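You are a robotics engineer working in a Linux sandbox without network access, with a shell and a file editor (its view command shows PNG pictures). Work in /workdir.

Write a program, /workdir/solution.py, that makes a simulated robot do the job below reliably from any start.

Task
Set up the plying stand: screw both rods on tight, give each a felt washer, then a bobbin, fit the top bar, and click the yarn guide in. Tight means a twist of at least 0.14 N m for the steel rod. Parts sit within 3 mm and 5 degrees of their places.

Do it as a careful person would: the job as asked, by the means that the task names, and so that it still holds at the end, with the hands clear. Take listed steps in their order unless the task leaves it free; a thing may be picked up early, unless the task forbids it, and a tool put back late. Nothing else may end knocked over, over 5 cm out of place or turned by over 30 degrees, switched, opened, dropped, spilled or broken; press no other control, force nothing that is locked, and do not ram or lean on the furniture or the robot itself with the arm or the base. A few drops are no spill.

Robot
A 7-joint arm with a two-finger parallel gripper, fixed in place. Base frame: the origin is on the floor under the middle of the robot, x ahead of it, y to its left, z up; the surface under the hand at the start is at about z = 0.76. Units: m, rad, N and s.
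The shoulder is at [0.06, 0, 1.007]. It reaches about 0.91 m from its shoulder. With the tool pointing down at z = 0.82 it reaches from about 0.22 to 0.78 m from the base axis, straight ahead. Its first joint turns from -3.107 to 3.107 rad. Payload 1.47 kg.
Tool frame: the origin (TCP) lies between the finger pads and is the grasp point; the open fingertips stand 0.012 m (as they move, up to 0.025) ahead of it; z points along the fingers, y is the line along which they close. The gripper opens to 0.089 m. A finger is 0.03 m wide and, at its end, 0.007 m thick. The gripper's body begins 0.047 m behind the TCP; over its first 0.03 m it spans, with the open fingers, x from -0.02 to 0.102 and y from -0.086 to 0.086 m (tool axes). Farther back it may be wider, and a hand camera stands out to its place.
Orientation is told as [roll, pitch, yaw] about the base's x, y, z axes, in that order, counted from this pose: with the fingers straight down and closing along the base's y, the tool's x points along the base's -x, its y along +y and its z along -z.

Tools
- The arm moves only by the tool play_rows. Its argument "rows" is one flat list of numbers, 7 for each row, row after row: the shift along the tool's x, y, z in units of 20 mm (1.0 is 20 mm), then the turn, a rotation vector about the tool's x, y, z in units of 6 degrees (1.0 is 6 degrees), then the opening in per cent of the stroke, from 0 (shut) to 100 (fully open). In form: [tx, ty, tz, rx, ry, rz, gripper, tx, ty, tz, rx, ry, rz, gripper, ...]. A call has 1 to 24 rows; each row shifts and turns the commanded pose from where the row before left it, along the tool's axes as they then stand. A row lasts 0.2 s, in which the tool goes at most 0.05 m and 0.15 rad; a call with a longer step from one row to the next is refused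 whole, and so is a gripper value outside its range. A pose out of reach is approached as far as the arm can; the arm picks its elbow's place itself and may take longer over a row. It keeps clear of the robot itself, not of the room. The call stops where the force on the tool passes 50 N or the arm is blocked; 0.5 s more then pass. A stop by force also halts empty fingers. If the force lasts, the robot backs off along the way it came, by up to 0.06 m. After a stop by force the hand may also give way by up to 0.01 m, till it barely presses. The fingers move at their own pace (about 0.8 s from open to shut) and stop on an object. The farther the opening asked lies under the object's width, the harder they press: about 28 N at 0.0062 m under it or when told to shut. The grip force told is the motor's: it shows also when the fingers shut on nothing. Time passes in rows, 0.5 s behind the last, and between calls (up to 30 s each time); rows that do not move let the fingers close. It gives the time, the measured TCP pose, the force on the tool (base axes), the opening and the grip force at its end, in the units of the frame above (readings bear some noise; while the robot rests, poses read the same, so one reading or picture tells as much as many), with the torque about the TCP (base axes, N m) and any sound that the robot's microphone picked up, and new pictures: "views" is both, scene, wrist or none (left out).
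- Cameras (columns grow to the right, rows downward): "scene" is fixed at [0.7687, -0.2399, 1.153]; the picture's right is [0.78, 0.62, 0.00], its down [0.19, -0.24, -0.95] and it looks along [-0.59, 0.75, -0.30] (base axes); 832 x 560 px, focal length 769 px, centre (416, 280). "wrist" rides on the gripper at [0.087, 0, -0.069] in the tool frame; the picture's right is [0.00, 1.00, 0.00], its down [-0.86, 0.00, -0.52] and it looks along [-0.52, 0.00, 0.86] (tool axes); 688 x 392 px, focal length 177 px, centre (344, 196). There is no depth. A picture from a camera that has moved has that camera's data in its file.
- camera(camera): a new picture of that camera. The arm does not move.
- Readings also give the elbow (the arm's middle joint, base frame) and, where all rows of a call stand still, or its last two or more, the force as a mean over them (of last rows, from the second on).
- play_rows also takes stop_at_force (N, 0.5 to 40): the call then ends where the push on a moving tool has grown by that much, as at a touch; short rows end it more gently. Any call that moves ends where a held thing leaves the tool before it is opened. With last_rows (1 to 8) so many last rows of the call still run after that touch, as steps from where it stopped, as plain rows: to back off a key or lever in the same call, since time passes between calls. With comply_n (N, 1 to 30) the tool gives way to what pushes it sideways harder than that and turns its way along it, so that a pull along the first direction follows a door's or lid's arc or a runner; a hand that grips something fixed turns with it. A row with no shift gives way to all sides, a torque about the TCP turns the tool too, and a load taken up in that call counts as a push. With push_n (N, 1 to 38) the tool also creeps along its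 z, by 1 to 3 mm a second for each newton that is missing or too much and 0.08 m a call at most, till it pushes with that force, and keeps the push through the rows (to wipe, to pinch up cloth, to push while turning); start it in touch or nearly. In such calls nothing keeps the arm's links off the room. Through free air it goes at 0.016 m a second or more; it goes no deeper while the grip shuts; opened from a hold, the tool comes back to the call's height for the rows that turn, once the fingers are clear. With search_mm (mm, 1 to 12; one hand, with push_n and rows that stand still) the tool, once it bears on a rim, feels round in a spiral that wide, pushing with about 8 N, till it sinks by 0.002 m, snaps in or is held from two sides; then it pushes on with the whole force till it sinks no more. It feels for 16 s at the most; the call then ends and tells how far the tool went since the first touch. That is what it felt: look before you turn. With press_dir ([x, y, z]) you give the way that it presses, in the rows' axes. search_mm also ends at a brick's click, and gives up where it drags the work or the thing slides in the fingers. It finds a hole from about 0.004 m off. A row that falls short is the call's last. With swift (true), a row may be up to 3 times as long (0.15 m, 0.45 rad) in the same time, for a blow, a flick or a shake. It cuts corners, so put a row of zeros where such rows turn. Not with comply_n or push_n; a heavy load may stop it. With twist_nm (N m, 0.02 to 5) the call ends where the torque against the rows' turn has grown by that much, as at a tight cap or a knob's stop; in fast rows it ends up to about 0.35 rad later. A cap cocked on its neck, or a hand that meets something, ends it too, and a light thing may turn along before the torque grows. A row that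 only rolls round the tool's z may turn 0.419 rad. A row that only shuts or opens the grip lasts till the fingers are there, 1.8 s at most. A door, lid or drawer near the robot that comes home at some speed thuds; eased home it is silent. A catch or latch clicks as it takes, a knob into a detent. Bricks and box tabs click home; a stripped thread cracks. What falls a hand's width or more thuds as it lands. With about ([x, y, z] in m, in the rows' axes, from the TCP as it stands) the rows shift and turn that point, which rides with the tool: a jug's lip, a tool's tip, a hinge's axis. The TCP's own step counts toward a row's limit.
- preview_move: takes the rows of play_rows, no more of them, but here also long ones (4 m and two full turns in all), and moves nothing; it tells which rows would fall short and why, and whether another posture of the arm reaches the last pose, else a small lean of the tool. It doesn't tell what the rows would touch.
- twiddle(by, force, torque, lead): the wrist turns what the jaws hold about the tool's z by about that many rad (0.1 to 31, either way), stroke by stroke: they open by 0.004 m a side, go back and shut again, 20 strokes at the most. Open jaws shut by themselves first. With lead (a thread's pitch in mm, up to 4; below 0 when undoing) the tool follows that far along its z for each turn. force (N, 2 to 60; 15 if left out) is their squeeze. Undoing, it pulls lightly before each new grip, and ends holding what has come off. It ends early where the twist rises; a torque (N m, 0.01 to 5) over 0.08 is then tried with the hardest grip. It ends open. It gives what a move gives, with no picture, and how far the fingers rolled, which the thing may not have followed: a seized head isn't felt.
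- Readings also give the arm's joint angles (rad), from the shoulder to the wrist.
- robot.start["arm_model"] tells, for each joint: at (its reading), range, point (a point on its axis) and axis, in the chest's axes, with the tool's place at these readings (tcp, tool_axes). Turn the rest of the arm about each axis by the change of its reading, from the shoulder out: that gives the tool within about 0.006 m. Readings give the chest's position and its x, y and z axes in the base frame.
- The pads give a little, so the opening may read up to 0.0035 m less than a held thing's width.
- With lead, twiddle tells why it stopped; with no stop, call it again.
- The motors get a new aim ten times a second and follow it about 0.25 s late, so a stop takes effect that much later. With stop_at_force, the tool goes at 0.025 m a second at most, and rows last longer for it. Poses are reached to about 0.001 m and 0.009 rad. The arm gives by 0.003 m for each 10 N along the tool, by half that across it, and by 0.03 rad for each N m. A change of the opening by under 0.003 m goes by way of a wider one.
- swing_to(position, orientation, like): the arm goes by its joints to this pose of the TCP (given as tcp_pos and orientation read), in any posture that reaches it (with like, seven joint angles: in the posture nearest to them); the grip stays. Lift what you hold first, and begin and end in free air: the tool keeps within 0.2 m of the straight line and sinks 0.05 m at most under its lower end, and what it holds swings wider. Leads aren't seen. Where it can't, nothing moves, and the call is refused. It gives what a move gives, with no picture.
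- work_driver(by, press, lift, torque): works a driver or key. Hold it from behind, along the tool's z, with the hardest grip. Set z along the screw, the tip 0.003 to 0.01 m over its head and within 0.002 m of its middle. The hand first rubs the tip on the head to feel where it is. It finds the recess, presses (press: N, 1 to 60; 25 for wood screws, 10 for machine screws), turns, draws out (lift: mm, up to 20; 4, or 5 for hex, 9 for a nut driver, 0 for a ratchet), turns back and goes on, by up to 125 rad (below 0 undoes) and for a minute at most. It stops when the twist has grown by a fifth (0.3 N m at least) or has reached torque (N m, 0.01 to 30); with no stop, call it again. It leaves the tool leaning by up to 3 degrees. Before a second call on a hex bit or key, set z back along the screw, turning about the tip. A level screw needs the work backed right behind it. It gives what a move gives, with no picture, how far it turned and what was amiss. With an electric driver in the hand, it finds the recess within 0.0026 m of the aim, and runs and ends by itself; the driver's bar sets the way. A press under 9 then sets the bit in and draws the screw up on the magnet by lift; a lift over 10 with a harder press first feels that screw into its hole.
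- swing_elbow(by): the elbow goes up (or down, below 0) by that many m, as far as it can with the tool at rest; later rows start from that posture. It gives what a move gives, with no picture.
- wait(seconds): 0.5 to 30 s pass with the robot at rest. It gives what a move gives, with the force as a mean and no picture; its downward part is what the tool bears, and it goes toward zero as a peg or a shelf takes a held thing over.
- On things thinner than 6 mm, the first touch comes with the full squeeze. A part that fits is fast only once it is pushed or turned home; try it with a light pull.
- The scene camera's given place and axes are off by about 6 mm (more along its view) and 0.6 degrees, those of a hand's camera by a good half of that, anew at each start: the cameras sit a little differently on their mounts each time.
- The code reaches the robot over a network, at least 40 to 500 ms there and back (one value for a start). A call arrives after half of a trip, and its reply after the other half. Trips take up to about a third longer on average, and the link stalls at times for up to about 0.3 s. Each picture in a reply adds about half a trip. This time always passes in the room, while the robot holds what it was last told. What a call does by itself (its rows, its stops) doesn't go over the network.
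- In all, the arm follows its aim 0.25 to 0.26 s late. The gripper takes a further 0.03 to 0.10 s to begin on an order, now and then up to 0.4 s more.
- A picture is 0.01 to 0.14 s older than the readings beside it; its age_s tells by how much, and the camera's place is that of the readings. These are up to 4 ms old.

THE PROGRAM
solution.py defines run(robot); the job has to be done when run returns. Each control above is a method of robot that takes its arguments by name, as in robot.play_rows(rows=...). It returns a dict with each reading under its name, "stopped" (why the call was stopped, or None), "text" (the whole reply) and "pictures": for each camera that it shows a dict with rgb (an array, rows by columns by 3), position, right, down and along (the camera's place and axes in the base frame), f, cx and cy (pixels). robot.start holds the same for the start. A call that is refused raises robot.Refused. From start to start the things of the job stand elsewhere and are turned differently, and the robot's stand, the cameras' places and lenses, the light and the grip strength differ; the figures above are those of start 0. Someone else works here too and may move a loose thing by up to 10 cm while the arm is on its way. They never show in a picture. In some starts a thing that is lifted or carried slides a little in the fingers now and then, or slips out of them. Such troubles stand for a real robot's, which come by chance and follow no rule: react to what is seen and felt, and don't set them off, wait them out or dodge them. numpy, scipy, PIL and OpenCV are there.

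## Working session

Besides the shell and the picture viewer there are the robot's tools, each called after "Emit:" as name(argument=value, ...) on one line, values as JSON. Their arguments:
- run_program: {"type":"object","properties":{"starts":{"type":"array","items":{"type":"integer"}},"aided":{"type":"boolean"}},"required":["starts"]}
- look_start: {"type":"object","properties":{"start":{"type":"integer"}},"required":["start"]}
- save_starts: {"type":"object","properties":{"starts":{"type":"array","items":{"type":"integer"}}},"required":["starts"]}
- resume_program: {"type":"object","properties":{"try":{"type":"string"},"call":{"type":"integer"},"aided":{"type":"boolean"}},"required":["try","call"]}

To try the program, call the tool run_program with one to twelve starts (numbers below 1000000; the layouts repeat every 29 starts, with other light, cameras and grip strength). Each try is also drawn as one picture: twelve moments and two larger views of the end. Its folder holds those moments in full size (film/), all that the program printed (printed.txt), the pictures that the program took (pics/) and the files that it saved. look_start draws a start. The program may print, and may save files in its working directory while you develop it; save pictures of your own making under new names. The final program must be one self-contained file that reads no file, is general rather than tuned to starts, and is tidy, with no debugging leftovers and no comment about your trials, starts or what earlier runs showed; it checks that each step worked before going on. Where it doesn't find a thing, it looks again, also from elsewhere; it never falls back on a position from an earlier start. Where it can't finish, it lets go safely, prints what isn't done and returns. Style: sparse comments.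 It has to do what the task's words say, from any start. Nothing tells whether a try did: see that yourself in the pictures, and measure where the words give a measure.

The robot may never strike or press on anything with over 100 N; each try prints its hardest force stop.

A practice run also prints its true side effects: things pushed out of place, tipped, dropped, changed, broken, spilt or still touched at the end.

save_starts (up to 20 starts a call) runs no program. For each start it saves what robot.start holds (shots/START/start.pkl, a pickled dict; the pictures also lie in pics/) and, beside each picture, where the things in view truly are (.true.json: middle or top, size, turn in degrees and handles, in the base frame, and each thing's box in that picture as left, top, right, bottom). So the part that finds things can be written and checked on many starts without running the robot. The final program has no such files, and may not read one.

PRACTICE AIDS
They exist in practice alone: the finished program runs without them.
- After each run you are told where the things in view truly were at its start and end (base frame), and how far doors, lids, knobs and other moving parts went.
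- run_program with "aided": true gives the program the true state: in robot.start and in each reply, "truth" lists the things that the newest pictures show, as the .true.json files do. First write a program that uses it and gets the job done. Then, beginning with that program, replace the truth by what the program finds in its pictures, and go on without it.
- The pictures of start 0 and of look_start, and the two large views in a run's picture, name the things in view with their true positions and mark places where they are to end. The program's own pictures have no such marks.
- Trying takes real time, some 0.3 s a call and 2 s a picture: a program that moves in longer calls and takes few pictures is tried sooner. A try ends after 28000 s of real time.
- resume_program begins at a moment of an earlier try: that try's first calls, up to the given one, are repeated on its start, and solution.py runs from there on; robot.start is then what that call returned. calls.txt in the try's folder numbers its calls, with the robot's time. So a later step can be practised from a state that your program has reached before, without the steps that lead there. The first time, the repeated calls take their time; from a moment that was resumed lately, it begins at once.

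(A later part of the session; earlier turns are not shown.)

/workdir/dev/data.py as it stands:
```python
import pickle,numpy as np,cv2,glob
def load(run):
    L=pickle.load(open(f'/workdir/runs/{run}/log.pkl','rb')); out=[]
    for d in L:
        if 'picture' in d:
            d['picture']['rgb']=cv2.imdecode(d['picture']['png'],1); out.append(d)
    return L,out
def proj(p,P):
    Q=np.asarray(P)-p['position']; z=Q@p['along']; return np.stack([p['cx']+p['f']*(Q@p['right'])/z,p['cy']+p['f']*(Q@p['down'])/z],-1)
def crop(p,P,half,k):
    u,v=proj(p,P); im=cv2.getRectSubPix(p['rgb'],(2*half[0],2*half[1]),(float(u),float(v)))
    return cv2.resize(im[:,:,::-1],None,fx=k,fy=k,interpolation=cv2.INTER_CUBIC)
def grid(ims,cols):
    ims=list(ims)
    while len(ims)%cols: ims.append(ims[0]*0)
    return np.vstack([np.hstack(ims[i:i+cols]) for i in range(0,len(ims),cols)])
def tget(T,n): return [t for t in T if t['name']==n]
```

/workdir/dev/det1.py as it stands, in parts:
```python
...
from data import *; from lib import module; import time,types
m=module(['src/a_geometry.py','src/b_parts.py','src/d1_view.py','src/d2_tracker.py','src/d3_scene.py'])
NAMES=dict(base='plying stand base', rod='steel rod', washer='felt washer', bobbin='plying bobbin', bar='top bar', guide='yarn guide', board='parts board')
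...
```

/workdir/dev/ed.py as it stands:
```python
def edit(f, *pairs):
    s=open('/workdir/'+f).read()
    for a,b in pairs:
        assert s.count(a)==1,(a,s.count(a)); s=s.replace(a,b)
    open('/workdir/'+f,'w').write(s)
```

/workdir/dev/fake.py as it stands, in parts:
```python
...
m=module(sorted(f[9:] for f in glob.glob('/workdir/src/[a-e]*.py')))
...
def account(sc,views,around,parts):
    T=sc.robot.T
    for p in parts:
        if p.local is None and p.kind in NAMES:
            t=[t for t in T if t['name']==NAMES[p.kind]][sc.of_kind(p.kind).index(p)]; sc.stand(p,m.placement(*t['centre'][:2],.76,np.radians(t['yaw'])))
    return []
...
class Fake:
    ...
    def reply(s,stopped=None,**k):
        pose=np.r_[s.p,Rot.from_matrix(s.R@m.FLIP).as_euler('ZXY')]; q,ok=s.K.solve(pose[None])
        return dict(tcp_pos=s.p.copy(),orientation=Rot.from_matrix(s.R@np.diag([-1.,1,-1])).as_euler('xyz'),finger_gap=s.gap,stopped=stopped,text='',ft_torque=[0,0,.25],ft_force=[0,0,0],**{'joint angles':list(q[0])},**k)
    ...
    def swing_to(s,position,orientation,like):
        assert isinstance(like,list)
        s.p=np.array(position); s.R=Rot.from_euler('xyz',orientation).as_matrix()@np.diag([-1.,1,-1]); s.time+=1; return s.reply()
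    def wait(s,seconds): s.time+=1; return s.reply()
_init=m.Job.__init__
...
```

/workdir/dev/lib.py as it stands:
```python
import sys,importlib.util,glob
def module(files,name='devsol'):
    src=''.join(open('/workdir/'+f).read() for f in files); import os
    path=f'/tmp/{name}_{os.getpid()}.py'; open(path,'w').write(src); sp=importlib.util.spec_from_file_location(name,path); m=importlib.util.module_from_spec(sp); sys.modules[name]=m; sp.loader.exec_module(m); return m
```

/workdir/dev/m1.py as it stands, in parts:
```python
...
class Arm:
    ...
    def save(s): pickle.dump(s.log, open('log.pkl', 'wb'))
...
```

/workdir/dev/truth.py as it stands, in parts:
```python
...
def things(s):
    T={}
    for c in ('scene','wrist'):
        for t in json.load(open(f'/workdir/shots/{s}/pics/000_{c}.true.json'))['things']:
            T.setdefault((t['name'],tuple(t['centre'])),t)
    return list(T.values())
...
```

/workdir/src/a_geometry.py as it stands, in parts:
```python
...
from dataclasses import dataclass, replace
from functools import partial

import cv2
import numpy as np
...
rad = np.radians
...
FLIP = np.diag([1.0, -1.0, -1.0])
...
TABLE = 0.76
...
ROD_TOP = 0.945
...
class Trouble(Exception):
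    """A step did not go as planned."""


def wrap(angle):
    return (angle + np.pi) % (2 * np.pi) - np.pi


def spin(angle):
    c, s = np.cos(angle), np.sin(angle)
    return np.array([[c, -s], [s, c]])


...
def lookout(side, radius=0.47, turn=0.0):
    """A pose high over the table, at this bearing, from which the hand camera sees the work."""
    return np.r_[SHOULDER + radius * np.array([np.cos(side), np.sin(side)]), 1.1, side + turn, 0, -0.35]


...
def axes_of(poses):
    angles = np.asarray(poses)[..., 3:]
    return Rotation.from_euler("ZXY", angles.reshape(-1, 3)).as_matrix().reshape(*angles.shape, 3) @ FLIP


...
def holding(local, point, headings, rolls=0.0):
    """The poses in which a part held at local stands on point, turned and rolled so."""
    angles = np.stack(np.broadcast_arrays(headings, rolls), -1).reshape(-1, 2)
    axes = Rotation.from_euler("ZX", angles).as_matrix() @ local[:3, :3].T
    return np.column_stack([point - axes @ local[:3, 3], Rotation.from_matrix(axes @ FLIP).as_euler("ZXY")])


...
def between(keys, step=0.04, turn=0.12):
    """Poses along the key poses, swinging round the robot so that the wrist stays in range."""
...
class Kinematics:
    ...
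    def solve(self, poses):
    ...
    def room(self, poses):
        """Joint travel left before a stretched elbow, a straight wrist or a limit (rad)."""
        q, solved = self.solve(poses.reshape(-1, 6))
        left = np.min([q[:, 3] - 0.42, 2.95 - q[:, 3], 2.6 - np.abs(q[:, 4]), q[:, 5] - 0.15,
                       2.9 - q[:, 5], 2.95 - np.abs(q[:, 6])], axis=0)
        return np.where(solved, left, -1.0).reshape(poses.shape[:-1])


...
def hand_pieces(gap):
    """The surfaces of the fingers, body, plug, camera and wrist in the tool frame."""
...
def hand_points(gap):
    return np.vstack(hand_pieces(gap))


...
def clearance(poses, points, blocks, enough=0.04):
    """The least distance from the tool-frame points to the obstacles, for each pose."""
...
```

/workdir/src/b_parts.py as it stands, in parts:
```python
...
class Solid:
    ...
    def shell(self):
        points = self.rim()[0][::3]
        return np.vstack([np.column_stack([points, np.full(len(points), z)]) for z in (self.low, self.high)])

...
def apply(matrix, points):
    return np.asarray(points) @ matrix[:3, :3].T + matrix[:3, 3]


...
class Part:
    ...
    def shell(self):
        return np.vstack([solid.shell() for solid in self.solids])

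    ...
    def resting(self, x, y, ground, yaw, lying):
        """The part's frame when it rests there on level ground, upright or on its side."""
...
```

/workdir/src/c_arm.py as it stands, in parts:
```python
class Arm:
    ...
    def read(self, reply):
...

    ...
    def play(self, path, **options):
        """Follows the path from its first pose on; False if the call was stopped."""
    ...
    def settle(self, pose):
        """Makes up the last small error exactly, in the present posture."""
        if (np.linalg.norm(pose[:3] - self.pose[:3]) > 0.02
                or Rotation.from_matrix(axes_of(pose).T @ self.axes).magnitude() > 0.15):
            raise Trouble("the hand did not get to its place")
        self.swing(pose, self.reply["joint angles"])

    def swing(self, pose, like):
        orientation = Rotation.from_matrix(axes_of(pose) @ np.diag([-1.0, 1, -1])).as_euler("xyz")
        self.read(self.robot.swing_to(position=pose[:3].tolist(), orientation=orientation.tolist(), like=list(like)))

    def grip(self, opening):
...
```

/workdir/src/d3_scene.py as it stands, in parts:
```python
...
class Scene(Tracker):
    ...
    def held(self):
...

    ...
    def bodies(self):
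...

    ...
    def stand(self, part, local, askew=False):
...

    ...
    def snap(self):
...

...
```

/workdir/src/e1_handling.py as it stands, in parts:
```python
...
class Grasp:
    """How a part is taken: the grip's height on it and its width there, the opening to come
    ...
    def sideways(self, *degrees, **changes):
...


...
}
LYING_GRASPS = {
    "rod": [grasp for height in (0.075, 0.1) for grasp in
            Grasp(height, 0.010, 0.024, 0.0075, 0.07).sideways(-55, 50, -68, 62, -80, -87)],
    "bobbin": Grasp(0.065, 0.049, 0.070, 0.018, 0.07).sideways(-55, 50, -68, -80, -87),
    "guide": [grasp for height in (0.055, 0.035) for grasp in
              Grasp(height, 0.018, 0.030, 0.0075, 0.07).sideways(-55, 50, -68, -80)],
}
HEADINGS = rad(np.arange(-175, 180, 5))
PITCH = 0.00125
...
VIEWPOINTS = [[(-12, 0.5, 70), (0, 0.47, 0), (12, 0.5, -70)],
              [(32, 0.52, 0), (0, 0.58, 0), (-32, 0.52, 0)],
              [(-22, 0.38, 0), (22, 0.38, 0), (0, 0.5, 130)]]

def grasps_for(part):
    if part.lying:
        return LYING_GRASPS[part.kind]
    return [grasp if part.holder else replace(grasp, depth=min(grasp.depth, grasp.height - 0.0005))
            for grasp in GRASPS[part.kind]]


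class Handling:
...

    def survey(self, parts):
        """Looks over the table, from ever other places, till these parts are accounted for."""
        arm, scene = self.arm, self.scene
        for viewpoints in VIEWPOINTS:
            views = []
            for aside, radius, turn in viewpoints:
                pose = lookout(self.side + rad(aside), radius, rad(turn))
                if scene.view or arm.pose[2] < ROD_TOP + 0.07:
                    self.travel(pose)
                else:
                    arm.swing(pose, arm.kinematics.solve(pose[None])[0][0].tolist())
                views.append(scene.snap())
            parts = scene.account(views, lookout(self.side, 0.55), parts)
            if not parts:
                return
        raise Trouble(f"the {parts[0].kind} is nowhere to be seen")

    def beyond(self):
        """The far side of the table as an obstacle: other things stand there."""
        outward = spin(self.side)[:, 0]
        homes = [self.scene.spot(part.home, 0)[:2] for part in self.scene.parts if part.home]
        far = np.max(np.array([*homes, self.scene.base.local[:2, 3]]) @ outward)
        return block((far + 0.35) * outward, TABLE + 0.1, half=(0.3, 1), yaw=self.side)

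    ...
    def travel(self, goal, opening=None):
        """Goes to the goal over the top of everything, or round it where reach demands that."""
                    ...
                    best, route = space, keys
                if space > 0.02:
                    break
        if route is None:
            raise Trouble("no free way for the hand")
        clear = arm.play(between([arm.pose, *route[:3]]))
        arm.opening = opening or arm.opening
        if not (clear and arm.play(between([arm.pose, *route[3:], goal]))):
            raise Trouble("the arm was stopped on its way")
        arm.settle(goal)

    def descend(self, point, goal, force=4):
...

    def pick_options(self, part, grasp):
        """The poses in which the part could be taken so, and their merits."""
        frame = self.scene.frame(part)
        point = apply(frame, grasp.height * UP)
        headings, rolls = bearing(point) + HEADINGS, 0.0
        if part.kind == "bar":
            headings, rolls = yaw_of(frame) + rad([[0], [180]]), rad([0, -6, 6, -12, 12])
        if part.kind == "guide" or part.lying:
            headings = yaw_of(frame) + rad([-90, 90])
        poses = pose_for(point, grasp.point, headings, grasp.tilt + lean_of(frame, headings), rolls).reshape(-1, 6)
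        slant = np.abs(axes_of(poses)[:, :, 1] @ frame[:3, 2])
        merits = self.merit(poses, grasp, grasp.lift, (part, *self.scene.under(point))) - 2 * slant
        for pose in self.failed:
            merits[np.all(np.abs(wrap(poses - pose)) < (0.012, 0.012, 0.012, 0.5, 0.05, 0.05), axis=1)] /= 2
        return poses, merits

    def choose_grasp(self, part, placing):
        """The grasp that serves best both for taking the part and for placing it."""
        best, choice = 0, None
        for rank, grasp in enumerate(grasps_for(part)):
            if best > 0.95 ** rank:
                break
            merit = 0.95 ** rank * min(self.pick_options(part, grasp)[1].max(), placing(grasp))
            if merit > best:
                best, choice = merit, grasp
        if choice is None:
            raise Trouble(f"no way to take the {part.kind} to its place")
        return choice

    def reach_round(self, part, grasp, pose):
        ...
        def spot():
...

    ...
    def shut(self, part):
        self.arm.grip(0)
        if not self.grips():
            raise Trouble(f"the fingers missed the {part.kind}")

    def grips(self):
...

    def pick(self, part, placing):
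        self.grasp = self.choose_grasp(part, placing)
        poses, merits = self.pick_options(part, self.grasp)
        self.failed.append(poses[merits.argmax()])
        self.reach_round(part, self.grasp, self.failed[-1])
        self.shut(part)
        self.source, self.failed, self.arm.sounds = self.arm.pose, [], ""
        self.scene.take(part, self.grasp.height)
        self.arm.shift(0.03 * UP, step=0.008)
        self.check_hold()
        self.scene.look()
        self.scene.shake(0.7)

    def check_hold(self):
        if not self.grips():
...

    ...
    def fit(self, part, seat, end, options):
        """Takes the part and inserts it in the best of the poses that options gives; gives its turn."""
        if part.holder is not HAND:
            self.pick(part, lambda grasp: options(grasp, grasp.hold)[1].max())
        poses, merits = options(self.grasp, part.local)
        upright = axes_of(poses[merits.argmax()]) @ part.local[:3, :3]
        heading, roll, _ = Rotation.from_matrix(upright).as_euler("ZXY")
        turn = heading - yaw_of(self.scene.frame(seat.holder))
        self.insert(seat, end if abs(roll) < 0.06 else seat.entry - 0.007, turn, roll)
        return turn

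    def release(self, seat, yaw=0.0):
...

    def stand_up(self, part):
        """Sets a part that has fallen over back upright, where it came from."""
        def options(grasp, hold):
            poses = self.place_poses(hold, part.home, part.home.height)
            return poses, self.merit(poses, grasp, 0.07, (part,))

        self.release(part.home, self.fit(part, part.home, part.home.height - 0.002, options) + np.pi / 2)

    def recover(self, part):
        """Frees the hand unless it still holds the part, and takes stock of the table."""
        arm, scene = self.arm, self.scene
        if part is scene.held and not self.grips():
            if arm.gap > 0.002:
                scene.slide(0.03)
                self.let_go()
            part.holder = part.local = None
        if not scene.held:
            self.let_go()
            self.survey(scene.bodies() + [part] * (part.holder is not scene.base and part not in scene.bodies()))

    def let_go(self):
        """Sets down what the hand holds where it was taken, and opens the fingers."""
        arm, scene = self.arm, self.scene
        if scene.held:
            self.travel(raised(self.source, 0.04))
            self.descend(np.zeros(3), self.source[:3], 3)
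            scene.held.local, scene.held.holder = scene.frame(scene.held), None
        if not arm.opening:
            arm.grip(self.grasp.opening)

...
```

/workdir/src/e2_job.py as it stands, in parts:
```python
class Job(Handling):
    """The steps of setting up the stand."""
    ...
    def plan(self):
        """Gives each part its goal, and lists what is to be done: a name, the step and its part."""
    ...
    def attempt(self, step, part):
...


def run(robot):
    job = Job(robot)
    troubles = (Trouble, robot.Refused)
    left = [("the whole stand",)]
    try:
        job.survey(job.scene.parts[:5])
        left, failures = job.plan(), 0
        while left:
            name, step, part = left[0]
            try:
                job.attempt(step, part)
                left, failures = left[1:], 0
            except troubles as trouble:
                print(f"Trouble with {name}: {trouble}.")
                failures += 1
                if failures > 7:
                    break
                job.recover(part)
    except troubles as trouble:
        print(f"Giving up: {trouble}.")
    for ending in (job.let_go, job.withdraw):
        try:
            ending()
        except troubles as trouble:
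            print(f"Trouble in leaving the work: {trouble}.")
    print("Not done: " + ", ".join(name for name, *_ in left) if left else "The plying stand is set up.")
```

```bash
cd /workdir && ls runs/020_start143 runs/020_start143/film; cat runs/020_start143/printed.txt; cat dev/feas3.py dev/rl.py dev/x_drop2.py; ls runs/020_start143/pics | tail -5
```

```text
runs/020_start143:
calls.txt
film
film.png
log.pkl
pics
printed.txt
solution.py
trace.txt

runs/020_start143/film:
00_0s.png
01_54s.png
02_95s.png
03_126s.png
04_185s.png
05_244s.png
06_346s.png
07_433s.png
08_599s.png
09_743s.png
10_980s.png
11_1085s.png
Trouble with a bobbin: the arm was stopped on its way.
Trouble with the yarn guide: the arm was stopped on its way.
Trouble with the yarn guide: no way to take the guide to its place.
Trouble with the yarn guide: no way to take the guide to its place.
Trouble with the yarn guide: no way to take the guide to its place.
Trouble with the yarn guide: no way to take the guide to its place.
Trouble with the yarn guide: no way to take the guide to its place.
Trouble with the yarn guide: no way to take the guide to its place.
Trouble with the yarn guide: no way to take the guide to its place.
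Not done: the yarn guide
"""How often a lying part can be stood up (planning only)."""
import sys; sys.path[:0]=['/workdir/dev']
from fake import *
from collections import Counter
rng=np.random.default_rng(1); C=Counter()
for n in map(int,sys.argv[1:]):
    for kind in ('rod','bobbin','guide')*2:
        f=Fake(n); job=m.Job(f); sc=job.scene; m.print=lambda *a: out.append(a[0]); out=[]
        job.survey(sc.parts[:5]); steps=job.plan()
        part=[p for _,_,p in steps if p.kind==kind][0]
        for _,_,p in steps:
            if p is part: break
            sc.seat(p,p.goal)
        a,b=sc.spot(part.home,0),sc.spot(part.goal,0)
        for _ in range(100):
            xy=(a+(b-a)*rng.random())[:2]+rng.normal(0,.04,2); loc=part.resting(*xy,sc.ground(np.r_[xy,0]),rng.uniform(-3.14,3.14),True)
            pts=m.apply(loc,part.shell())
            if m.clearance(np.array([[0,0,0,0,0,0.]]),pts@m.FLIP,sc.blocks([part]+sc.under(np.r_[xy,0])))[0]>0 and .4<np.linalg.norm(xy-m.SHOULDER)<.7 and len({sc.ground(q) for q in pts})==1: break
        sc.stand(part,loc); res='ok'
        try: job.stand_up(part); g=job.grasp; res='ok %d %.2f'%(np.degrees(g.tilt),g.height); job.choose_grasp(part,lambda g:1)
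        except m.Trouble as e:
            res=str(e)[:14]; best=max(job.pick_options(part,g)[1].max() for g in m.grasps_for(part)) if part.lying else 9
            h=m.yaw_of(loc)-np.pi/2-m.bearing(xy)
            print(n,kind,e,'pick merit %.2f r %.2f top towards %.0f'%(best,np.linalg.norm(xy-m.SHOULDER),np.degrees(m.wrap(h))),'space %.3f'%m.clearance(np.array([[0,0,0,0,0,0.]]),pts@m.FLIP,sc.blocks([part]+sc.under(np.r_[xy,0])))[0],flush=True)
        if out: print(n,kind,out)
        C[kind,res]+=1
for k in sorted(C): print(k,C[k])
"""Re-runs single looks from their logged state."""
import sys; sys.path[:0]=['/workdir/dev']
from data import *; from lib import module; import time,types
m=module(sorted(f[9:] for f in glob.glob('/workdir/src/[a-e]*.py')))
NAMES=dict(base='plying stand base', rod='steel rod', washer='felt washer', bobbin='plying bobbin', bar='top bar', guide='yarn guide', board='parts board')
def tool(d):
    T=np.eye(4); T[:3,:3]=m.axes_of(d['pose']); T[:3,3]=d['pose'][:3]; return T
def scene(d,key='state'):
    arm=types.SimpleNamespace(tool=tool(d),gap=d['gap'],pose=d['pose']); rob=types.SimpleNamespace(camera=lambda camera:dict(pictures=dict(wrist=d['picture'])))
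    sc=m.Scene(rob,arm); mount,sp,pl=d[key]
    sc.restore((mount,sp.astype(float),[(m.HAND if h=='hand' else None if h is None else sc.parts[h],l,bool(a and a[0])) for h,l,*a in pl])); return sc
def err(sc,p,d):
    c=m.apply(sc.frame(p),(0,0,dict(base=.019,board=.015).get(p.kind,p.height/2))); ts=tget(d.get('truth',[]),NAMES[p.kind])
    return (1000*min((c-t['centre'] for t in ts),key=np.linalg.norm)).round(1) if ts else None
def overlay(v,tr,parts,P,half,k):
    u=v.project(np.array(P)); u=np.round(u); im=cv2.getRectSubPix(v.image.clip(0,255).astype(np.uint8),(2*half+1,2*half+1),(float(u[0]),float(u[1])))
    im=cv2.resize(im[:,:,::-1],None,fx=k,fy=k,interpolation=cv2.INTER_CUBIC)
    for mk in tr.marks(v,parts):
        for q in mk[2]: cv2.circle(im,tuple(np.round((q-u+half+.5)*k-.5).astype(int).tolist()),1,(0,255,0),-1)
    return im

def _run(robot):
    job = Job(robot); sc, arm = job.scene, job.arm
    job.survey(sc.parts[:5]); steps = job.plan()
    rng = np.random.default_rng(int(abs(job.side)*1e6)); armed = []
    play = arm.play
    def p2(path, **o):
        if armed and sc.held and len(path) > 4 and _sys._getframe(1).f_code.co_name == 'travel' and np.linalg.norm((path[-1]-path[0])[:2]) > .05:
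            armed.clear(); k = int(rng.integers(len(path)//3+1, len(path)))
            ax = axes_of(path); back = ax[:-1].transpose(0, 2, 1); k = int(rng.integers(1, max(2, len(path)-2)))
            rows = np.column_stack([np.einsum("nij,nj->ni", back, np.diff(path[:, :3], axis=0))/.02, Rotation.from_matrix(back@ax[1:]).as_rotvec()/rad(6), (arm.gap+.012)/.00089*(np.arange(1, len(path)) >= k)])
            for a in range(0, len(rows), 24): arm.read(robot.play_rows(rows=rows[a:a+24].ravel().tolist()))
            arm.rest(); arm.grip(0); return True
        return play(path, **o)
    arm.play = p2
    job.tighten = job.run_down = lambda rod: None
    for i in (7, 0, 2, 4):
        name, step, part = steps[i]; armed.append(1)
        if i in (2, 4) and steps[0][2].holder is not sc.base: step = lambda part: (job.pick(part, lambda g: 1), job.present(part.goal, job.side-yaw_of(sc.base.local)), job.let_go())
        try:
            for k in range(6):
                try:
                    job.attempt(step, part); print(name, 'done'); break
                except (Trouble, robot.Refused) as e:
                    print(name, e)
                    if 'no way' in str(e): break
                    job.recover(part)
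                    if part.local is not None and not part.holder: print('found', 'lying'*int(part.lying), 'askew'*part.askew, apply(part.local, part.height/2*UP).round(3))
        except Trouble as e: print('lost', e)
        job.let_go()
    job.withdraw()
541_wrist.png
544_wrist.json
544_wrist.png
547_wrist.json
547_wrist.png
```

```bash
cd /workdir && python3 -c "
from PIL import Image
import glob
fs=sorted(glob.glob('runs/020_start143/pics/*wrist.png'))[-3:]
ims=[Image.open('runs/020_start143/film/11_1085s.png').convert('RGB')]+[Image.open(f).convert('RGB') for f in fs]
print([i.size for i in ims])
W=Image.new('RGB',(1400,960))
W.paste(ims[0],(0,0)); W.paste(ims[1],(0,565)); W.paste(ims[2],(700,565)); W.paste(ims[3].resize((560,319)),(835,100)); W.save('v/143.png')"
```

```text
[(640, 400), (688, 392), (688, 392), (688, 392)]
```

View /workdir/v/143.png

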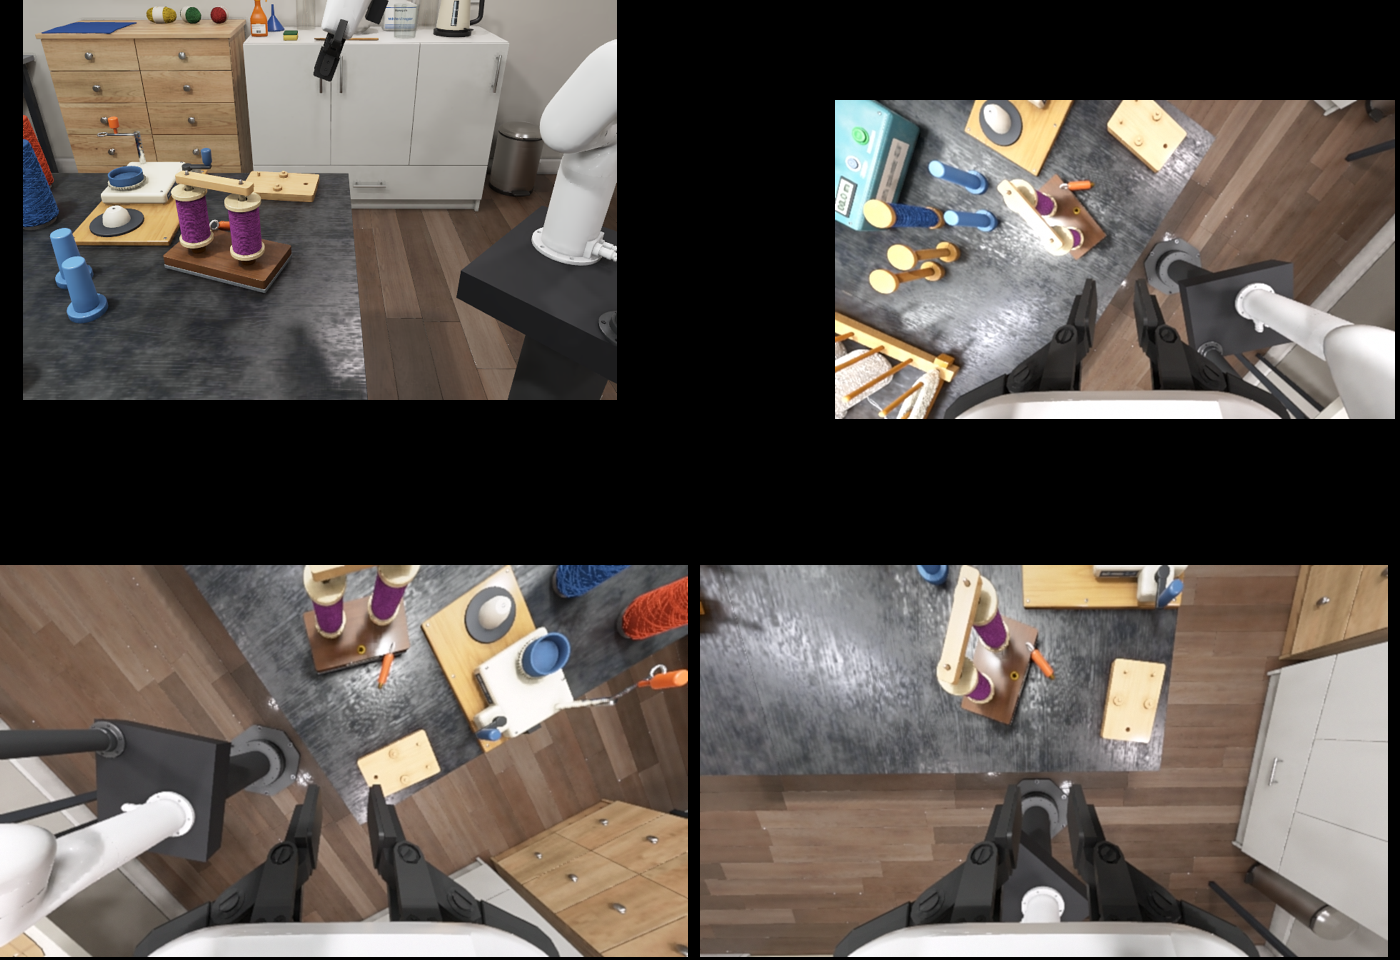

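```bash
cd /workdir && cat > dev/gyaw.py <<'E'
import sys,pickle,glob,numpy as np
for d in sorted(sum([glob.glob(f'/workdir/runs/{p}*') for p in sys.argv[1:]],[])):
    try: L=pickle.load(open(d+'/log.pkl','rb'))
    except Exception: continue
    out=[]
    for e in L:
        if 'picture' in e and e.get('truth') and any(s in e['stack'] for s in ('fit_guide',)):
            g=[t for t in e['truth'] if t['name']=='yarn guide']; b=[t for t in e['truth'] if t['name']=='plying stand base']; 
            if g:
                h=np.degrees(e['pose'][3]); y=g[0].get('yaw',g[0].get('turn_deg'))
                out.append('%s h%.0f g%.1f'%(e['stack'][-2][:5],(y-h+90)%180-90,1000*e['gap'])+(' b%.0f'%((y-b[0]['yaw']+180)%360-180) if b and 'present' in e['stack'] else ''))
    print(d[-12:],' | '.join(out))
E
python3 - <<'E'
import pickle
L=pickle.load(open('/workdir/runs/020_start134/log.pkl','rb'))
print([ [t for t in e['truth'] if t['name']=='yarn guide'] for e in L if 'picture' in e and e.get('truth')][-1])
E
python3 dev/gyaw.py 020 | cut -c1-230
```

```text
[{'name': 'yarn guide', 'centre': [0.398, 0.509, 0.844], 'size': [0.021, 0.018, 0.092], 'yaw': 84.0, 'tilt': 1, 'foot_top_z': [0.798, 0.889]}]
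020_start131 reach h90 g31.3 | reach h90 g31.3 | pick h90 g19.1 | prese h90 g19.1 b0 | prese h90 g19.1 b0
020_start132 
020_start133 reach h-90 g30.8 | reach h-90 g30.8 | pick h-90 g19.1 | prese h-90 g19.1 b-180 | prese h-90 g19.1 b-180
020_start134 reach h-90 g30.8 | reach h-90 g30.8 | pick h-90 g19.1 | prese h-83 g19.1 b-173 | prese h-83 g19.1 b-173
020_start135 reach h-90 g31.1 | reach h-90 g31.1 | pick h-90 g19.1 | prese h-90 g19.1 b-179 | prese h90 g19.1 b-180
020_start136 reach h-90 g30.8 | reach h-90 g30.8 | pick h-90 g19.1 | prese h89 g19.1 b179 | prese h89 g19.1 b179
020_start137 reach h90 g30.9 | reach h90 g30.9 | pick h90 g19.2 | prese h90 g19.2 b179 | prese h-90 g19.2 b-180
020_start138 reach h90 g30.8 | reach h90 g30.8 | pick h90 g19.2 | prese h89 g19.2 b-180 | prese h90 g19.2 b-180
020_start139 reach h90 g30.8 | reach h-90 g30.8 | pick h-90 g19.3 | prese h90 g19.3 b-180 | prese h90 g19.3 b-180
020_start140 reach h-90 g31.0 | reach h-90 g31.0 | pick h-90 g19.0 | prese h-90 g19.0 b-180 | prese h-90 g19.0 b-180
020_start141 reach h90 g30.8 | reach h90 g30.8 | pick h90 g19.2 | prese h90 g19.2 b-180 | prese h-90 g19.2 b-180
020_start143 reach h90 g30.9 | reach h90 g30.9 | pick h90 g19.2
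```

```bash
cd /workdir && ls start0 start0/pics pics | head -40; python3 - <<'E'
import json
for f in ('start0/pics/000_scene.json',):
    print(open(f).read()[:1500])
import glob
f=sorted(glob.glob('shots/0/pics/*.true.json'))[0]
T=json.load(open(f)); T=T if isinstance(T,list) else T.get('things',T)
for t in T:
    if any(k in t['name'] for k in ('guide','base','bar','board')): print(t)
E
```

```text
pics:

start0:
pics

start0/pics:
000_scene.json
000_scene.png
000_wrist.json
000_wrist.png
{"position": [0.7687, -0.2399, 1.153], "right": [0.7837, 0.6212, 0.0], "down": [0.1869, -0.2358, -0.9537], "along": [-0.5924, 0.7473, -0.3009], "f": 769.3, "cx": 416.0, "cy": 280.0, "age_s": 0.124}
{'name': 'plying stand base', 'centre': [0.309, 0.428, 0.779], 'size': [0.2, 0.11, 0.038], 'yaw': 140.0, 'tilt': 0, 'foot_top_z': [0.76, 0.798], 'box': [394, 330, 530, 430]}
{'name': 'top bar', 'centre': [0.225, 0.605, 0.767], 'size': [0.136, 0.022, 0.014], 'yaw': -135.0, 'tilt': 0, 'foot_top_z': [0.76, 0.774], 'box': [431, 313, 528, 332]}
{'name': 'yarn guide', 'centre': [0.485, 0.315, 0.81], 'size': [0.021, 0.018, 0.092], 'yaw': -62.0, 'tilt': 0, 'foot_top_z': [0.764, 0.856], 'box': [531, 387, 554, 469]}
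{'name': 'parts board', 'centre': [0.538, 0.343, 0.775], 'size': [0.11, 0.17, 0.031], 'yaw': -62.0, 'tilt': 0, 'foot_top_z': [0.76, 0.791], 'box': [510, 433, 716, 531]}
```

View /workdir/start0/pics/000_scene.png

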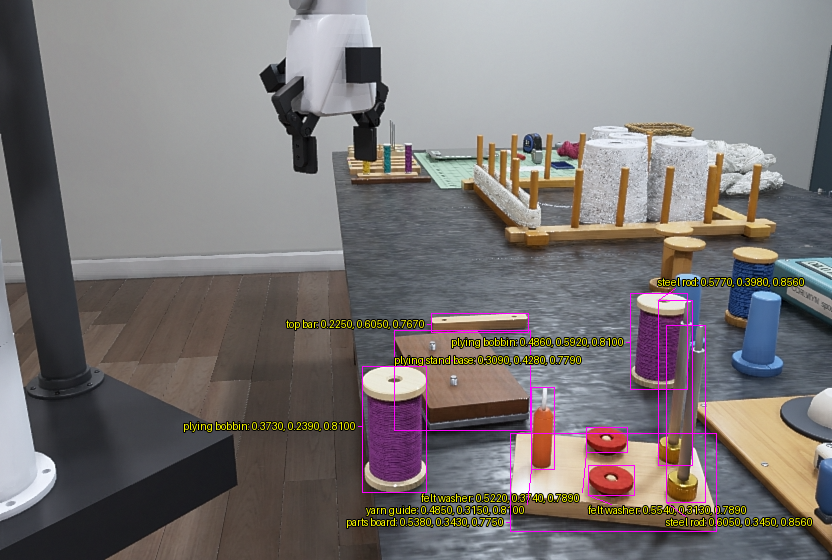

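```bash
cd /workdir && cat dev/truth.py && cat > /tmp/hull.py <<'E'
import sys; sys.path[:0]=['/workdir/dev']
from truth import things
import numpy as np, itertools
JOB=('plying stand base','plying bobbin','top bar','parts board','steel rod','felt washer','yarn guide')
for n in range(29):
    T=[t for t in things(n) if 'yaw' in t]
    H=np.array([t['centre'][:2] for t in T if t['name'] in JOB[:4]])
    spots=np.array([(a+b)/2 for a,b in itertools.combinations_with_replacement(H,2)])
    res=[]
    for t in T:
        if t['name'] in JOB or t['centre'][2]<.7: continue
        a=np.radians(t['yaw']); R=np.array([[np.cos(a),-np.sin(a)],[np.sin(a),np.cos(a)]])
        d=np.linalg.norm(np.maximum(np.abs((spots-t['centre'][:2])@R)-np.array(t['size'][:2])/2,0),axis=1)
        res.append((round(d[:].min(),3),t['name'],round(t['foot_top_z'][1],2)))
    print(n,sorted(res)[:3], 'r %.2f-%.2f'%tuple(np.percentile(np.linalg.norm(H-(.06,0),axis=1),[0,100])))
E
python3 /tmp/hull.py
```

```text
import json,numpy as np
def things(s):
    T={}
    for c in ('scene','wrist'):
        for t in json.load(open(f'/workdir/shots/{s}/pics/000_{c}.true.json'))['things']:
            T.setdefault((t['name'],tuple(t['centre'])),t)
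    return list(T.values())
def get(T,n): return [t for t in T if t['name']==n]
if __name__=='__main__':
  for s in range(29):
    T=things(s); r=lambda p: round(float(np.hypot(p[0]-.06,p[1])),3)
    b=get(T,'plying stand base')[0]; a=np.radians(b['yaw']); R=np.array([[np.cos(a),-np.sin(a)],[np.sin(a),np.cos(a)]])
    pts=[b['centre'][:2]+R@v for v in ([.05,.012],[-.05,.012],[0,-.04])]
    rad=np.degrees(np.arctan2(b['centre'][1],b['centre'][0]-.06))
    print(s,'studs',[r(p) for p in pts[:2]],'sock',r(pts[2]),'dir',int((b['yaw']-90-rad+180)%360-180),'rods',[r(t['centre']) for t in get(T,'steel rod')],'wash',[r(t['centre']) for t in get(T,'felt washer')],'bob',[r(t['centre']) for t in get(T,'plying bobbin')],'bar',r(get(T,'top bar')[0]['centre']))
0 [] r 0.39-0.73
1 [] r 0.42-0.65
2 [] r 0.51-0.72
3 [] r 0.57-0.82
4 [(np.float64(0.111), 'ball winder core', 0.85)] r 0.48-0.67
5 [] r 0.46-0.70
6 [] r 0.52-0.70
7 [(np.float64(0.088), 'ball winder core', 0.85), (np.float64(0.139), 'ball winder core', 0.85)] r 0.45-0.65
8 [] r 0.37-0.63
9 [(np.float64(0.187), 'ball winder core', 0.85), (np.float64(0.222), 'ball winder core', 0.85)] r 0.38-0.56
10 [] r 0.59-0.70
11 [] r 0.51-0.70
12 [] r 0.57-0.67
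13 [] r 0.62-0.81
14 [] r 0.43-0.58
15 [] r 0.58-0.74
16 [] r 0.42-0.61
17 [] r 0.50-0.70
18 [] r 0.60-0.76
19 [] r 0.44-0.69
20 [] r 0.43-0.66
21 [] r 0.54-0.70
22 [] r 0.39-0.62
23 [] r 0.52-0.60
24 [] r 0.49-0.66
25 [] r 0.56-0.76
26 [] r 0.53-0.70
27 [] r 0.56-0.66
28 [] r 0.55-0.70
```

```bash
cd /workdir && cp -r src old/src_020 && cat > /tmp/g.py <<'E'
import sys; sys.path[:0]=['/workdir/dev']
from fake import *
for kind,h in (('rod',.018),('bobbin',0),('guide',.004)):
    for g in m.LYING_GRASPS[kind]:
        pose=m.holding(g.hold,np.array([0,0,h]),0.)[0]; P=m.hand_pieces(g.opening)
        z=[(p@m.axes_of(pose).T+pose[:3])[:,2].min() for p in P]
        print(kind,g.height,round(np.degrees(g.tilt)),(1000*np.array(z)).round())
E
OMP_NUM_THREADS=1 python3 /tmp/g.py
```

```text
rod 0.075 -55 [ 74.  74. 110. 102. 198. 150. 160. 150. 142.]
rod 0.075 50 [ 76.  76. 116. 180.  72. 165. 177. 170. 168.]
rod 0.075 -68 [ 72.  72.  92.  74. 173. 110. 114.  96.  73.]
rod 0.075 62 [ 73.  73. 100. 164.  43. 128. 136. 121. 105.]
rod 0.075 -80 [ 74.  74.  79.  53. 149.  75.  74.  49.  13.]
rod 0.075 -87 [ 77.  77.  65.  42. 135.  56.  52.  23. -19.]
rod 0.1 -55 [ 99.  99. 135. 127. 223. 175. 185. 175. 167.]
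rod 0.1 50 [101. 101. 141. 205.  97. 190. 202. 195. 193.]
rod 0.1 -68 [ 97.  97. 117.  99. 198. 135. 139. 121.  98.]
rod 0.1 62 [ 98.  98. 125. 189.  68. 153. 161. 146. 130.]
rod 0.1 -80 [ 99.  99. 104.  78. 174. 100.  99.  74.  38.]
rod 0.1 -87 [102. 102.  90.  67. 160.  81.  77.  48.   6.]
bobbin 0.065 -55 [ 42.  42.  73.  65. 161. 113. 123. 113. 105.]
bobbin 0.065 50 [ 42.  42.  78. 141.  33. 127. 139. 132. 130.]
bobbin 0.065 -68 [ 41.  41.  59.  41. 140.  76.  81.  63.  40.]
bobbin 0.065 -80 [ 45.  45.  49.  22. 119.  44.  44.  19. -17.]
bobbin 0.065 -87 [ 48.  48.  36.  13. 106.  27.  23.  -5. -48.]
guide 0.055 -55 [ 40.  40.  76.  68. 164. 116. 126. 116. 108.]
guide 0.055 50 [ 42.  42.  82. 146.  38. 131. 143. 136. 134.]
guide 0.055 -68 [ 38.  38.  58.  40. 139.  76.  80.  62.  39.]
guide 0.055 -80 [ 40.  40.  45.  19. 115.  41.  40.  15. -21.]
guide 0.035 -55 [ 20.  20.  56.  48. 144.  96. 106.  96.  88.]
guide 0.035 50 [ 22.  22.  62. 126.  18. 111. 123. 116. 114.]
guide 0.035 -68 [ 18.  18.  38.  20. 119.  56.  60.  42.  19.]
guide 0.035 -80 [ 20.  20.  25.  -1.  95.  21.  20.  -5. -41.]
```

```bash
cd /workdir && cat > /tmp/p1.py <<'E'
import sys; sys.path[:0]=['/workdir/dev']
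from ed import edit
edit('src/a_geometry.py',
('from functools import partial\n','from functools import partial\nfrom itertools import combinations_with_replacement\n'),
('''    """A step did not go as planned."""
''','''    """A step did not go as planned."""


class Lost(Exception):
    """A part cannot be found from any viewpoint."""
'''))
edit('src/c_arm.py',
('''    def swing(self, pose, like):
        orientation = Rotation.from_matrix(axes_of(pose) @ np.diag([-1.0, 1, -1])).as_euler("xyz")
        self.read(self.robot.swing_to(position=pose[:3].tolist(), orientation=orientation.tolist(), like=list(like)))
''','''    def swing(self, pose, like=None):
        """Goes by the joints into a posture like the given one, or else into the plain one."""
        like = like or self.kinematics.solve(pose[None])[0][0].tolist()
        orientation = Rotation.from_matrix(axes_of(pose) @ np.diag([-1.0, 1, -1])).as_euler("xyz")
        try:
            self.read(self.robot.swing_to(position=pose[:3].tolist(), orientation=orientation.tolist(), like=like))
        except self.robot.Refused:
            self.play(between([self.pose, pose]))

    def raise_elbow(self):
        if abs(self.reply["joint angles"][2]) > 0.4:
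            self.read(self.robot.swing_elbow(by=0.3))
'''),
('self.swing(pose, self.reply["joint angles"])','self.swing(pose, list(self.reply["joint angles"]))'))
edit('src/e1_handling.py',
('''LYING_GRASPS = {
    "rod": [grasp for height in (0.075, 0.1) for grasp in
            Grasp(height, 0.010, 0.024, 0.0075, 0.07).sideways(-55, 50, -68, 62, -80, -87)],
    "bobbin": Grasp(0.065, 0.049, 0.070, 0.018, 0.07).sideways(-55, 50, -68, -80, -87),
    "guide": [grasp for height in (0.055, 0.035) for grasp in
              Grasp(height, 0.018, 0.030, 0.0075, 0.07).sideways(-55, 50, -68, -80)],
}
''','''SIDES = {
    "rod": [Grasp(height, 0.010, 0.024, 0.0075, 0.07) for height in (0.075, 0.1, 0.04)],
    "bobbin": [Grasp(height, 0.049, 0.070, 0.018, 0.07) for height in (0.065, 0.035)],
    "guide": [Grasp(height, 0.018, 0.030, 0.0075, 0.07) for height in (0.055, 0.035, 0.022)],
}
RIGHTING_GRASPS = {
    "rod": SIDES["rod"][0].sideways(-55, 50, -68, 62, -80) + SIDES["rod"][1].sideways(-55, 50, -68, 62, -80, -87),
    "bobbin": SIDES["bobbin"][0].sideways(-55, 50, -68, -80),
    "guide": SIDES["guide"][0].sideways(-55, 50, -68, -80) + SIDES["guide"][1].sideways(-55, 50, -68),
}
'''),
('''def grasps_for(part):
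    if part.lying:
        return LYING_GRASPS[part.kind]
    return''','''def grasps_for(part):
    if part.lying:
        return RIGHTING_GRASPS[part.kind]
    return'''),
('''    def survey(self, parts):
        """Looks over the table, from ever other places, till these parts are accounted for."""
        arm, scene = self.arm, self.scene
        for viewpoints in VIEWPOINTS:
            views = []
            for aside, radius, turn in viewpoints:
                pose = lookout(self.side + rad(aside), radius, rad(turn))
                if scene.view or arm.pose[2] < ROD_TOP + 0.07:
                    self.travel(pose)
                else:
                    arm.swing(pose, arm.kinematics.solve(pose[None])[0][0].tolist())
                views.append(scene.snap())
            parts = scene.account(views, lookout(self.side, 0.55), parts)
            if not parts:
                return
        raise Trouble(f"the {parts[0].kind} is nowhere to be seen")

    def beyond(self):
        """The far side of the table as an obstacle: other things stand there."""
        outward = spin(self.side)[:, 0]
        homes = [self.scene.spot(part.home, 0)[:2] for part in self.scene.parts if part.home]
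        far = np.max(np.array([*homes, self.scene.base.local[:2, 3]]) @ outward)
        return''','''    def survey(self, parts, first=0):
        """Looks over the table, from ever other places, till these parts are accounted for."""
        arm, scene = self.arm, self.scene
        for viewpoints in np.roll(VIEWPOINTS, -first, axis=0):
            views = []
            for aside, radius, turn in viewpoints:
                pose = lookout(self.side + rad(aside), radius, rad(turn))
                if scene.held or apply(arm.tool, hand_points(arm.gap))[:, 2].min() < ROD_TOP + 0.06:
                    self.travel(pose)
                if not scene.held:
                    arm.swing(pose)
                views.append(scene.snap())
            parts = scene.account(views, lookout(self.side, 0.55), parts)
            if not parts:
                return
        raise Lost(f"the {parts[0].kind} is nowhere to be seen")

    def sites(self):
        """Where the base is and where the parts came from; they mark out the work's room."""
        scene = self.scene
        return np.array([scene.base.local[:2, 3], *[scene.spot(part.home, 0)[:2] for part in scene.parts if part.home]])

    def beyond(self):
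        """The far side of the table as an obstacle: other things stand there."""
        outward = spin(self.side)[:, 0]
        far = np.max(self.sites() @ outward)
        return'''),
('''            raise Trouble("the arm was stopped on its way")
        arm.settle(goal)
''','''            self.check_hold()
            raise Trouble("the arm was stopped on its way")
        arm.raise_elbow()
        arm.settle(goal)
'''),
('''    def pick_options(self, part, grasp):
        """The poses in which the part could be taken so, and their merits."""
        frame = self.scene.frame(part)
''','''    def pick_options(self, part, grasp, frame=None):
        """The poses in which the part could be taken so, where it is or in frame, and their merits."""
        frame = self.scene.frame(part) if frame is None else frame
'''),
('''    def choose_grasp(self, part, placing):
        """The grasp that serves best both for taking the part and for placing it."""
        best, choice = 0, None
        for rank, grasp in enumerate(grasps_for(part)):
            if best > 0.95 ** rank:
                break
            merit = 0.95 ** rank * min(self.pick_options(part, grasp)[1].max(), placing(grasp))
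            if merit > best:
                best, choice = merit, grasp
        if choice is None:
            raise Trouble(f"no way to take the {part.kind} to its place")
        return choice
''','''    def ease(self, part, grasp, frame=None):
        return self.pick_options(part, grasp, frame)[1].max()

    def choose_grasp(self, part, placing, grasps):
        """The grasp that serves best both for taking the part and for placing it."""
        best, choice = 0, None
        for rank, grasp in enumerate(grasps):
            merit = min(0.95 ** rank, 0.95 ** rank * self.ease(part, grasp)) if 0.95 ** rank > best else 0
            if merit > best and (merit := min(merit, 0.95 ** rank * placing(grasp))) > best:
                best, choice = merit, grasp
        if choice is None:
            raise Trouble(f"no way to take the {part.kind} to its place")
        return choice
'''),
('''    def pick(self, part, placing):
        self.grasp = self.choose_grasp(part, placing)
''','''    def pick(self, part, placing, grasps=None):
        self.grasp = self.choose_grasp(part, placing, grasps or grasps_for(part))
'''),
('''        if not self.grips():
            raise Trouble(f"the {self.scene.held.kind} slipped''','''        if self.scene.held and not self.grips():
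            raise Trouble(f"the {self.scene.held.kind} slipped'''),
('''        poses, merits = options(self.grasp, part.local)
''','''        poses, merits = options(self.grasp, part.local)
        if merits.max() < -0.1:
            self.let_go()
            raise Trouble(f"the {part.kind} has to be taken anew")
'''),
('''        self.release(part.home, self.fit(''','''        grasps = [grasp for grasp in RIGHTING_GRASPS[part.kind] if options(grasp, grasp.hold)[1].max() > 0.05]
        if part.lying and grasps and max(self.ease(part, grasp) for grasp in grasps) < 0.05:
            self.lay_out(part, grasps[:3])
        self.release(part.home, self.fit('''),
('''    def stand_up(self, part):
''','''    def lay_out(self, part, wanted):
        """Moves a fallen part to where there is room to take it with one of the wanted grasps."""
        blocks = self.scene.blocks((part,))
        spots = {tuple(np.round((a + b) / 0.08) * 0.04) for a, b in combinations_with_replacement(self.sites(), 2)}
        frames = [part.resting(*spot, TABLE, yaw, True) for spot in sorted(spots) for yaw in HEADINGS[::6]]
        places = [(max(self.ease(part, grasp, frame) for grasp in wanted), frame) for frame in frames
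                  if clearance(np.zeros(6), apply(frame, part.shell()) @ FLIP, blocks) > 0.015]
        places = sorted(places, key=lambda place: -place[0])[:20]

        def best(grasp):
            return max([(min(ease, self.ease(part, grasp, frame)), frame) for ease, frame in places],
                       key=lambda place: place[0], default=(0, None))

        grasps = [grasp for tilts in ((-90, 90), (-70, 70, -110, 110), (-55, 55, -125, 125))
                  for side in SIDES[part.kind] for grasp in side.sideways(*tilts)]
        self.pick(part, lambda grasp: best(grasp)[0], grasps)
        poses, merits = self.pick_options(part, self.grasp, best(self.grasp)[1])
        self.source = poses[merits.argmax()]
        self.let_go()

    def stand_up(self, part):
'''),
('''    def recover(self, part):
''','''    def recover(self, part, first):
'''),
('''            self.survey(scene.bodies() + [part] * (part.holder is not scene.base and part not in scene.bodies()))
''','''            stray = part.holder is not scene.base and part not in scene.bodies()
            self.survey(scene.bodies() + [part] * stray, first)
'''),
('''            scene.held.local, scene.held.holder = scene.frame(scene.held), None
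''','''            self.check_hold()
            scene.stand(scene.held, scene.frame(scene.held))
'''),
)
edit('src/e2_job.py',
(open('/workdir/src/e2_job.py').read().split('def run(robot):')[1],'''
    job = Job(robot)
    left = [("the whole stand",)]
    try:
        job.survey(job.scene.parts[:5])
        left, failures = job.plan(), 0
        while left and failures < 9:
            name, step, part = left[0]
            try:
                if failures:
                    job.recover(part, failures // 2)
                job.attempt(step, part)
                left, failures = left[1:], 0
            except (Trouble, robot.Refused) as trouble:
                print(f"Trouble with {name}: {trouble}.")
                failures += 1
    except Exception as error:
        print(f"Giving up: {error}.")
    for ending in (job.let_go, job.withdraw):
        try:
            ending()
        except Exception as error:
            print(f"Trouble in leaving the work: {error}.")
    print("Not done: " + ", ".join(name for name, *_ in left) if left else "The plying stand is set up.")
'''))
E
python3 /tmp/p1.py && python3 - <<'E'
import re
s=open('/workdir/dev/fake.py').read()
s=s.replace("    def wait(s,seconds)","    def swing_elbow(s,by): return s.reply()\n    def wait(s,seconds)")
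open('/workdir/dev/fake.py','w').write(s)
s=open('/workdir/dev/feas3.py').read()
s=s.replace("try: job.stand_up(part); g=job.grasp; res='ok %d %.2f'%(np.degrees(g.tilt),g.height); job.choose_grasp(part,lambda g:1)","lay=[]; lo=job.lay_out; job.lay_out=lambda *a:(lay.append(1),lo(*a)); t0=time.time()\n        try: job.stand_up(part); g=job.grasp; res='ok'+' laid'*len(lay); job.choose_grasp(part,lambda g:1,m.grasps_for(part)); T.append(time.time()-t0)")
s=s.replace("C=Counter()","C=Counter(); T=[0]").replace("print(n,kind,e,","print(n,kind,e,lay,")+"print(max(T))\n"
open('/workdir/dev/feas3.py','w').write(s)
E
export OMP_NUM_THREADS=1; python3 --version; (timeout 550 python3 dev/feas3.py $(seq 0 2 28) > /tmp/f0.txt 2>&1 &  timeout 550 python3 dev/feas3.py $(seq 1 2 28) > /tmp/f1.txt 2>&1; wait); cat /tmp/f0.txt /tmp/f1.txt | cut -c1-170
```

```text
Python 3.13.15
0 rod no way to take the rod to its place [1] pick merit -0.76 r 0.63 top towards 2 space 0.004
0 bobbin no way to take the bobbin to its place [1] pick merit -1.10 r 0.41 top towards -26 space 0.013
0 guide no way to take the guide to its place [1] pick merit -1.76 r 0.56 top towards -172 space 0.001
0 rod no way to take the rod to its place [1] pick merit -0.80 r 0.59 top towards -16 space 0.004
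0 guide no way to take the guide to its place [1] pick merit -2.14 r 0.46 top towards 148 space 0.009
2 rod no way to take the rod to its place [1] pick merit -3.00 r 0.54 top towards -175 space 0.011
2 guide no way to take the guide to its place [1] pick merit -1.84 r 0.43 top towards 85 space 0.010
4 rod no way to take the rod to its place [1] pick merit -2.99 r 0.60 top towards -126 space 0.021
4 guide no way to take the guide to its place [1] pick merit -0.99 r 0.52 top towards -55 space 0.010
6 guide no way to take the guide to its place [1] pick merit -0.99 r 0.62 top towards -1 space 0.005
6 rod no way to take the rod to its place [1] pick merit -0.54 r 0.67 top towards 20 space 0.003
6 guide no way to take the guide to its place [1] pick merit -3.00 r 0.67 top towards 15 space 0.040
8 bobbin no way to take the bobbin to its place [1] pick merit -0.88 r 0.46 top towards -178 space 0.015
8 guide no way to take the guide to its place [1] pick merit -0.97 r 0.45 top towards 86 space 0.007
8 rod no way to take the rod to its place [1] pick merit -2.82 r 0.51 top towards 139 space 0.015
8 bobbin no way to take the bobbin to its place [1] pick merit -0.91 r 0.52 top towards -26 space 0.004
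10 bobbin no way to take the bobbin to its place [1] pick merit -0.90 r 0.69 top towards 12 space 0.023
10 guide no way to take the guide to its place [1] pick merit -0.99 r 0.65 top towards 15 space 0.019
10 rod no way to take the rod to its place [1] pick merit -0.19 r 0.58 top towards 174 space 0.005
12 guide no way to take the guide to its place [1] pick merit -1.03 r 0.54 top towards -174 space 0.022
14 bobbin no way to take the bobbin to its place [1] pick merit -0.66 r 0.46 top towards -141 space 0.002
14 rod no way to take the rod to its place [1] pick merit -0.45 r 0.48 top towards 26 space 0.015
14 bobbin no way to take the bobbin to its place [1] pick merit -0.23 r 0.44 top towards -149 space 0.016
16 bobbin no way to take the bobbin to its place [1] pick merit -0.99 r 0.60 top towards 15 space 0.012
16 rod no way to take the rod to its place [1] pick merit -3.00 r 0.65 top towards 50 space 0.002
18 bobbin no way to take the bobbin to its place [1] pick merit -2.60 r 0.68 top towards -68 space 0.010
20 rod no way to take the rod to its place [1] pick merit -0.87 r 0.63 top towards -132 space 0.013
1 rod no way to take the rod to its place [1] pick merit -0.89 r 0.48 top towards -115 space 0.002
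1 bobbin no way to take the bobbin to its place [1] pick merit -0.99 r 0.62 top towards -95 space 0.018
1 guide no way to take the guide to its place [1] pick merit -1.48 r 0.49 top towards -158 space 0.003
3 rod no way to take the rod to its place [1] pick merit -2.99 r 0.68 top towards -175 space 0.040
3 bobbin no way to take the bobbin to its place [1] pick merit -0.98 r 0.59 top towards 20 space 0.013
3 rod no way to take the rod to its place [1] pick merit 0.03 r 0.65 top towards 100 space 0.009
3 bobbin no way to take the bobbin to its place [1] pick merit -0.21 r 0.64 top towards -52 space 0.013
3 guide no way to take the guide to its place [1] pick merit -0.51 r 0.58 top towards 162 space 0.003
5 rod no way to take the rod to its place [1] pick merit -0.89 r 0.64 top towards 63 space 0.013
5 bobbin no way to take the bobbin to its place [1] pick merit -0.96 r 0.64 top towards -115 space 0.013
5 guide no way to take the guide to its place [1] pick merit -1.20 r 0.48 top towards -9 space 0.005
5 guide no way to take the guide to its place [1] pick merit -0.69 r 0.42 top towards -161 space 0.003
7 bobbin no way to take the bobbin to its place [1] pick merit -1.38 r 0.51 top towards 50 space 0.040
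7 rod no way to take the rod to its place [1] pick merit -0.27 r 0.56 top towards 28 space 0.002
7 guide no way to take the guide to its place [1] pick merit -0.76 r 0.44 top towards 103 space 0.002
9 rod no way to take the rod to its place [1] pick merit -0.99 r 0.58 top towards 108 space 0.007
9 rod no way to take the rod to its place [1] pick merit -0.16 r 0.58 top towards 127 space 0.038
9 bobbin no way to take the bobbin to its place [1] pick merit -1.00 r 0.66 top towards 63 space 0.013
11 rod no way to take the rod to its place [1] pick merit -0.53 r 0.70 top towards -175 space 0.009
13 rod no way to take the rod to its place [1] pick merit -1.00 r 0.69 top towards -55 space 0.004
13 bobbin no way to take the bobbin to its place [1] pick merit -1.21 r 0.66 top towards -90 space 0.016
13 guide no way to take the guide to its place [1] pick merit -0.68 r 0.61 top towards -12 space 0.003
13 rod no way to take the rod to its place [1] pick merit -2.99 r 0.61 top towards -172 space 0.040
15 rod no way to take the rod to its place [1] pick merit -1.91 r 0.66 top towards -65 space 0.008
15 rod no way to take the rod to its place [1] pick merit -0.79 r 0.62 top towards -27 space 0.004
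17 rod no way to take the rod to its place [1] pick merit -0.79 r 0.61 top towards -105 space 0.011
17 guide no way to take the guide to its place [1] pick merit -2.44 r 0.57 top towards 120 space 0.022
```

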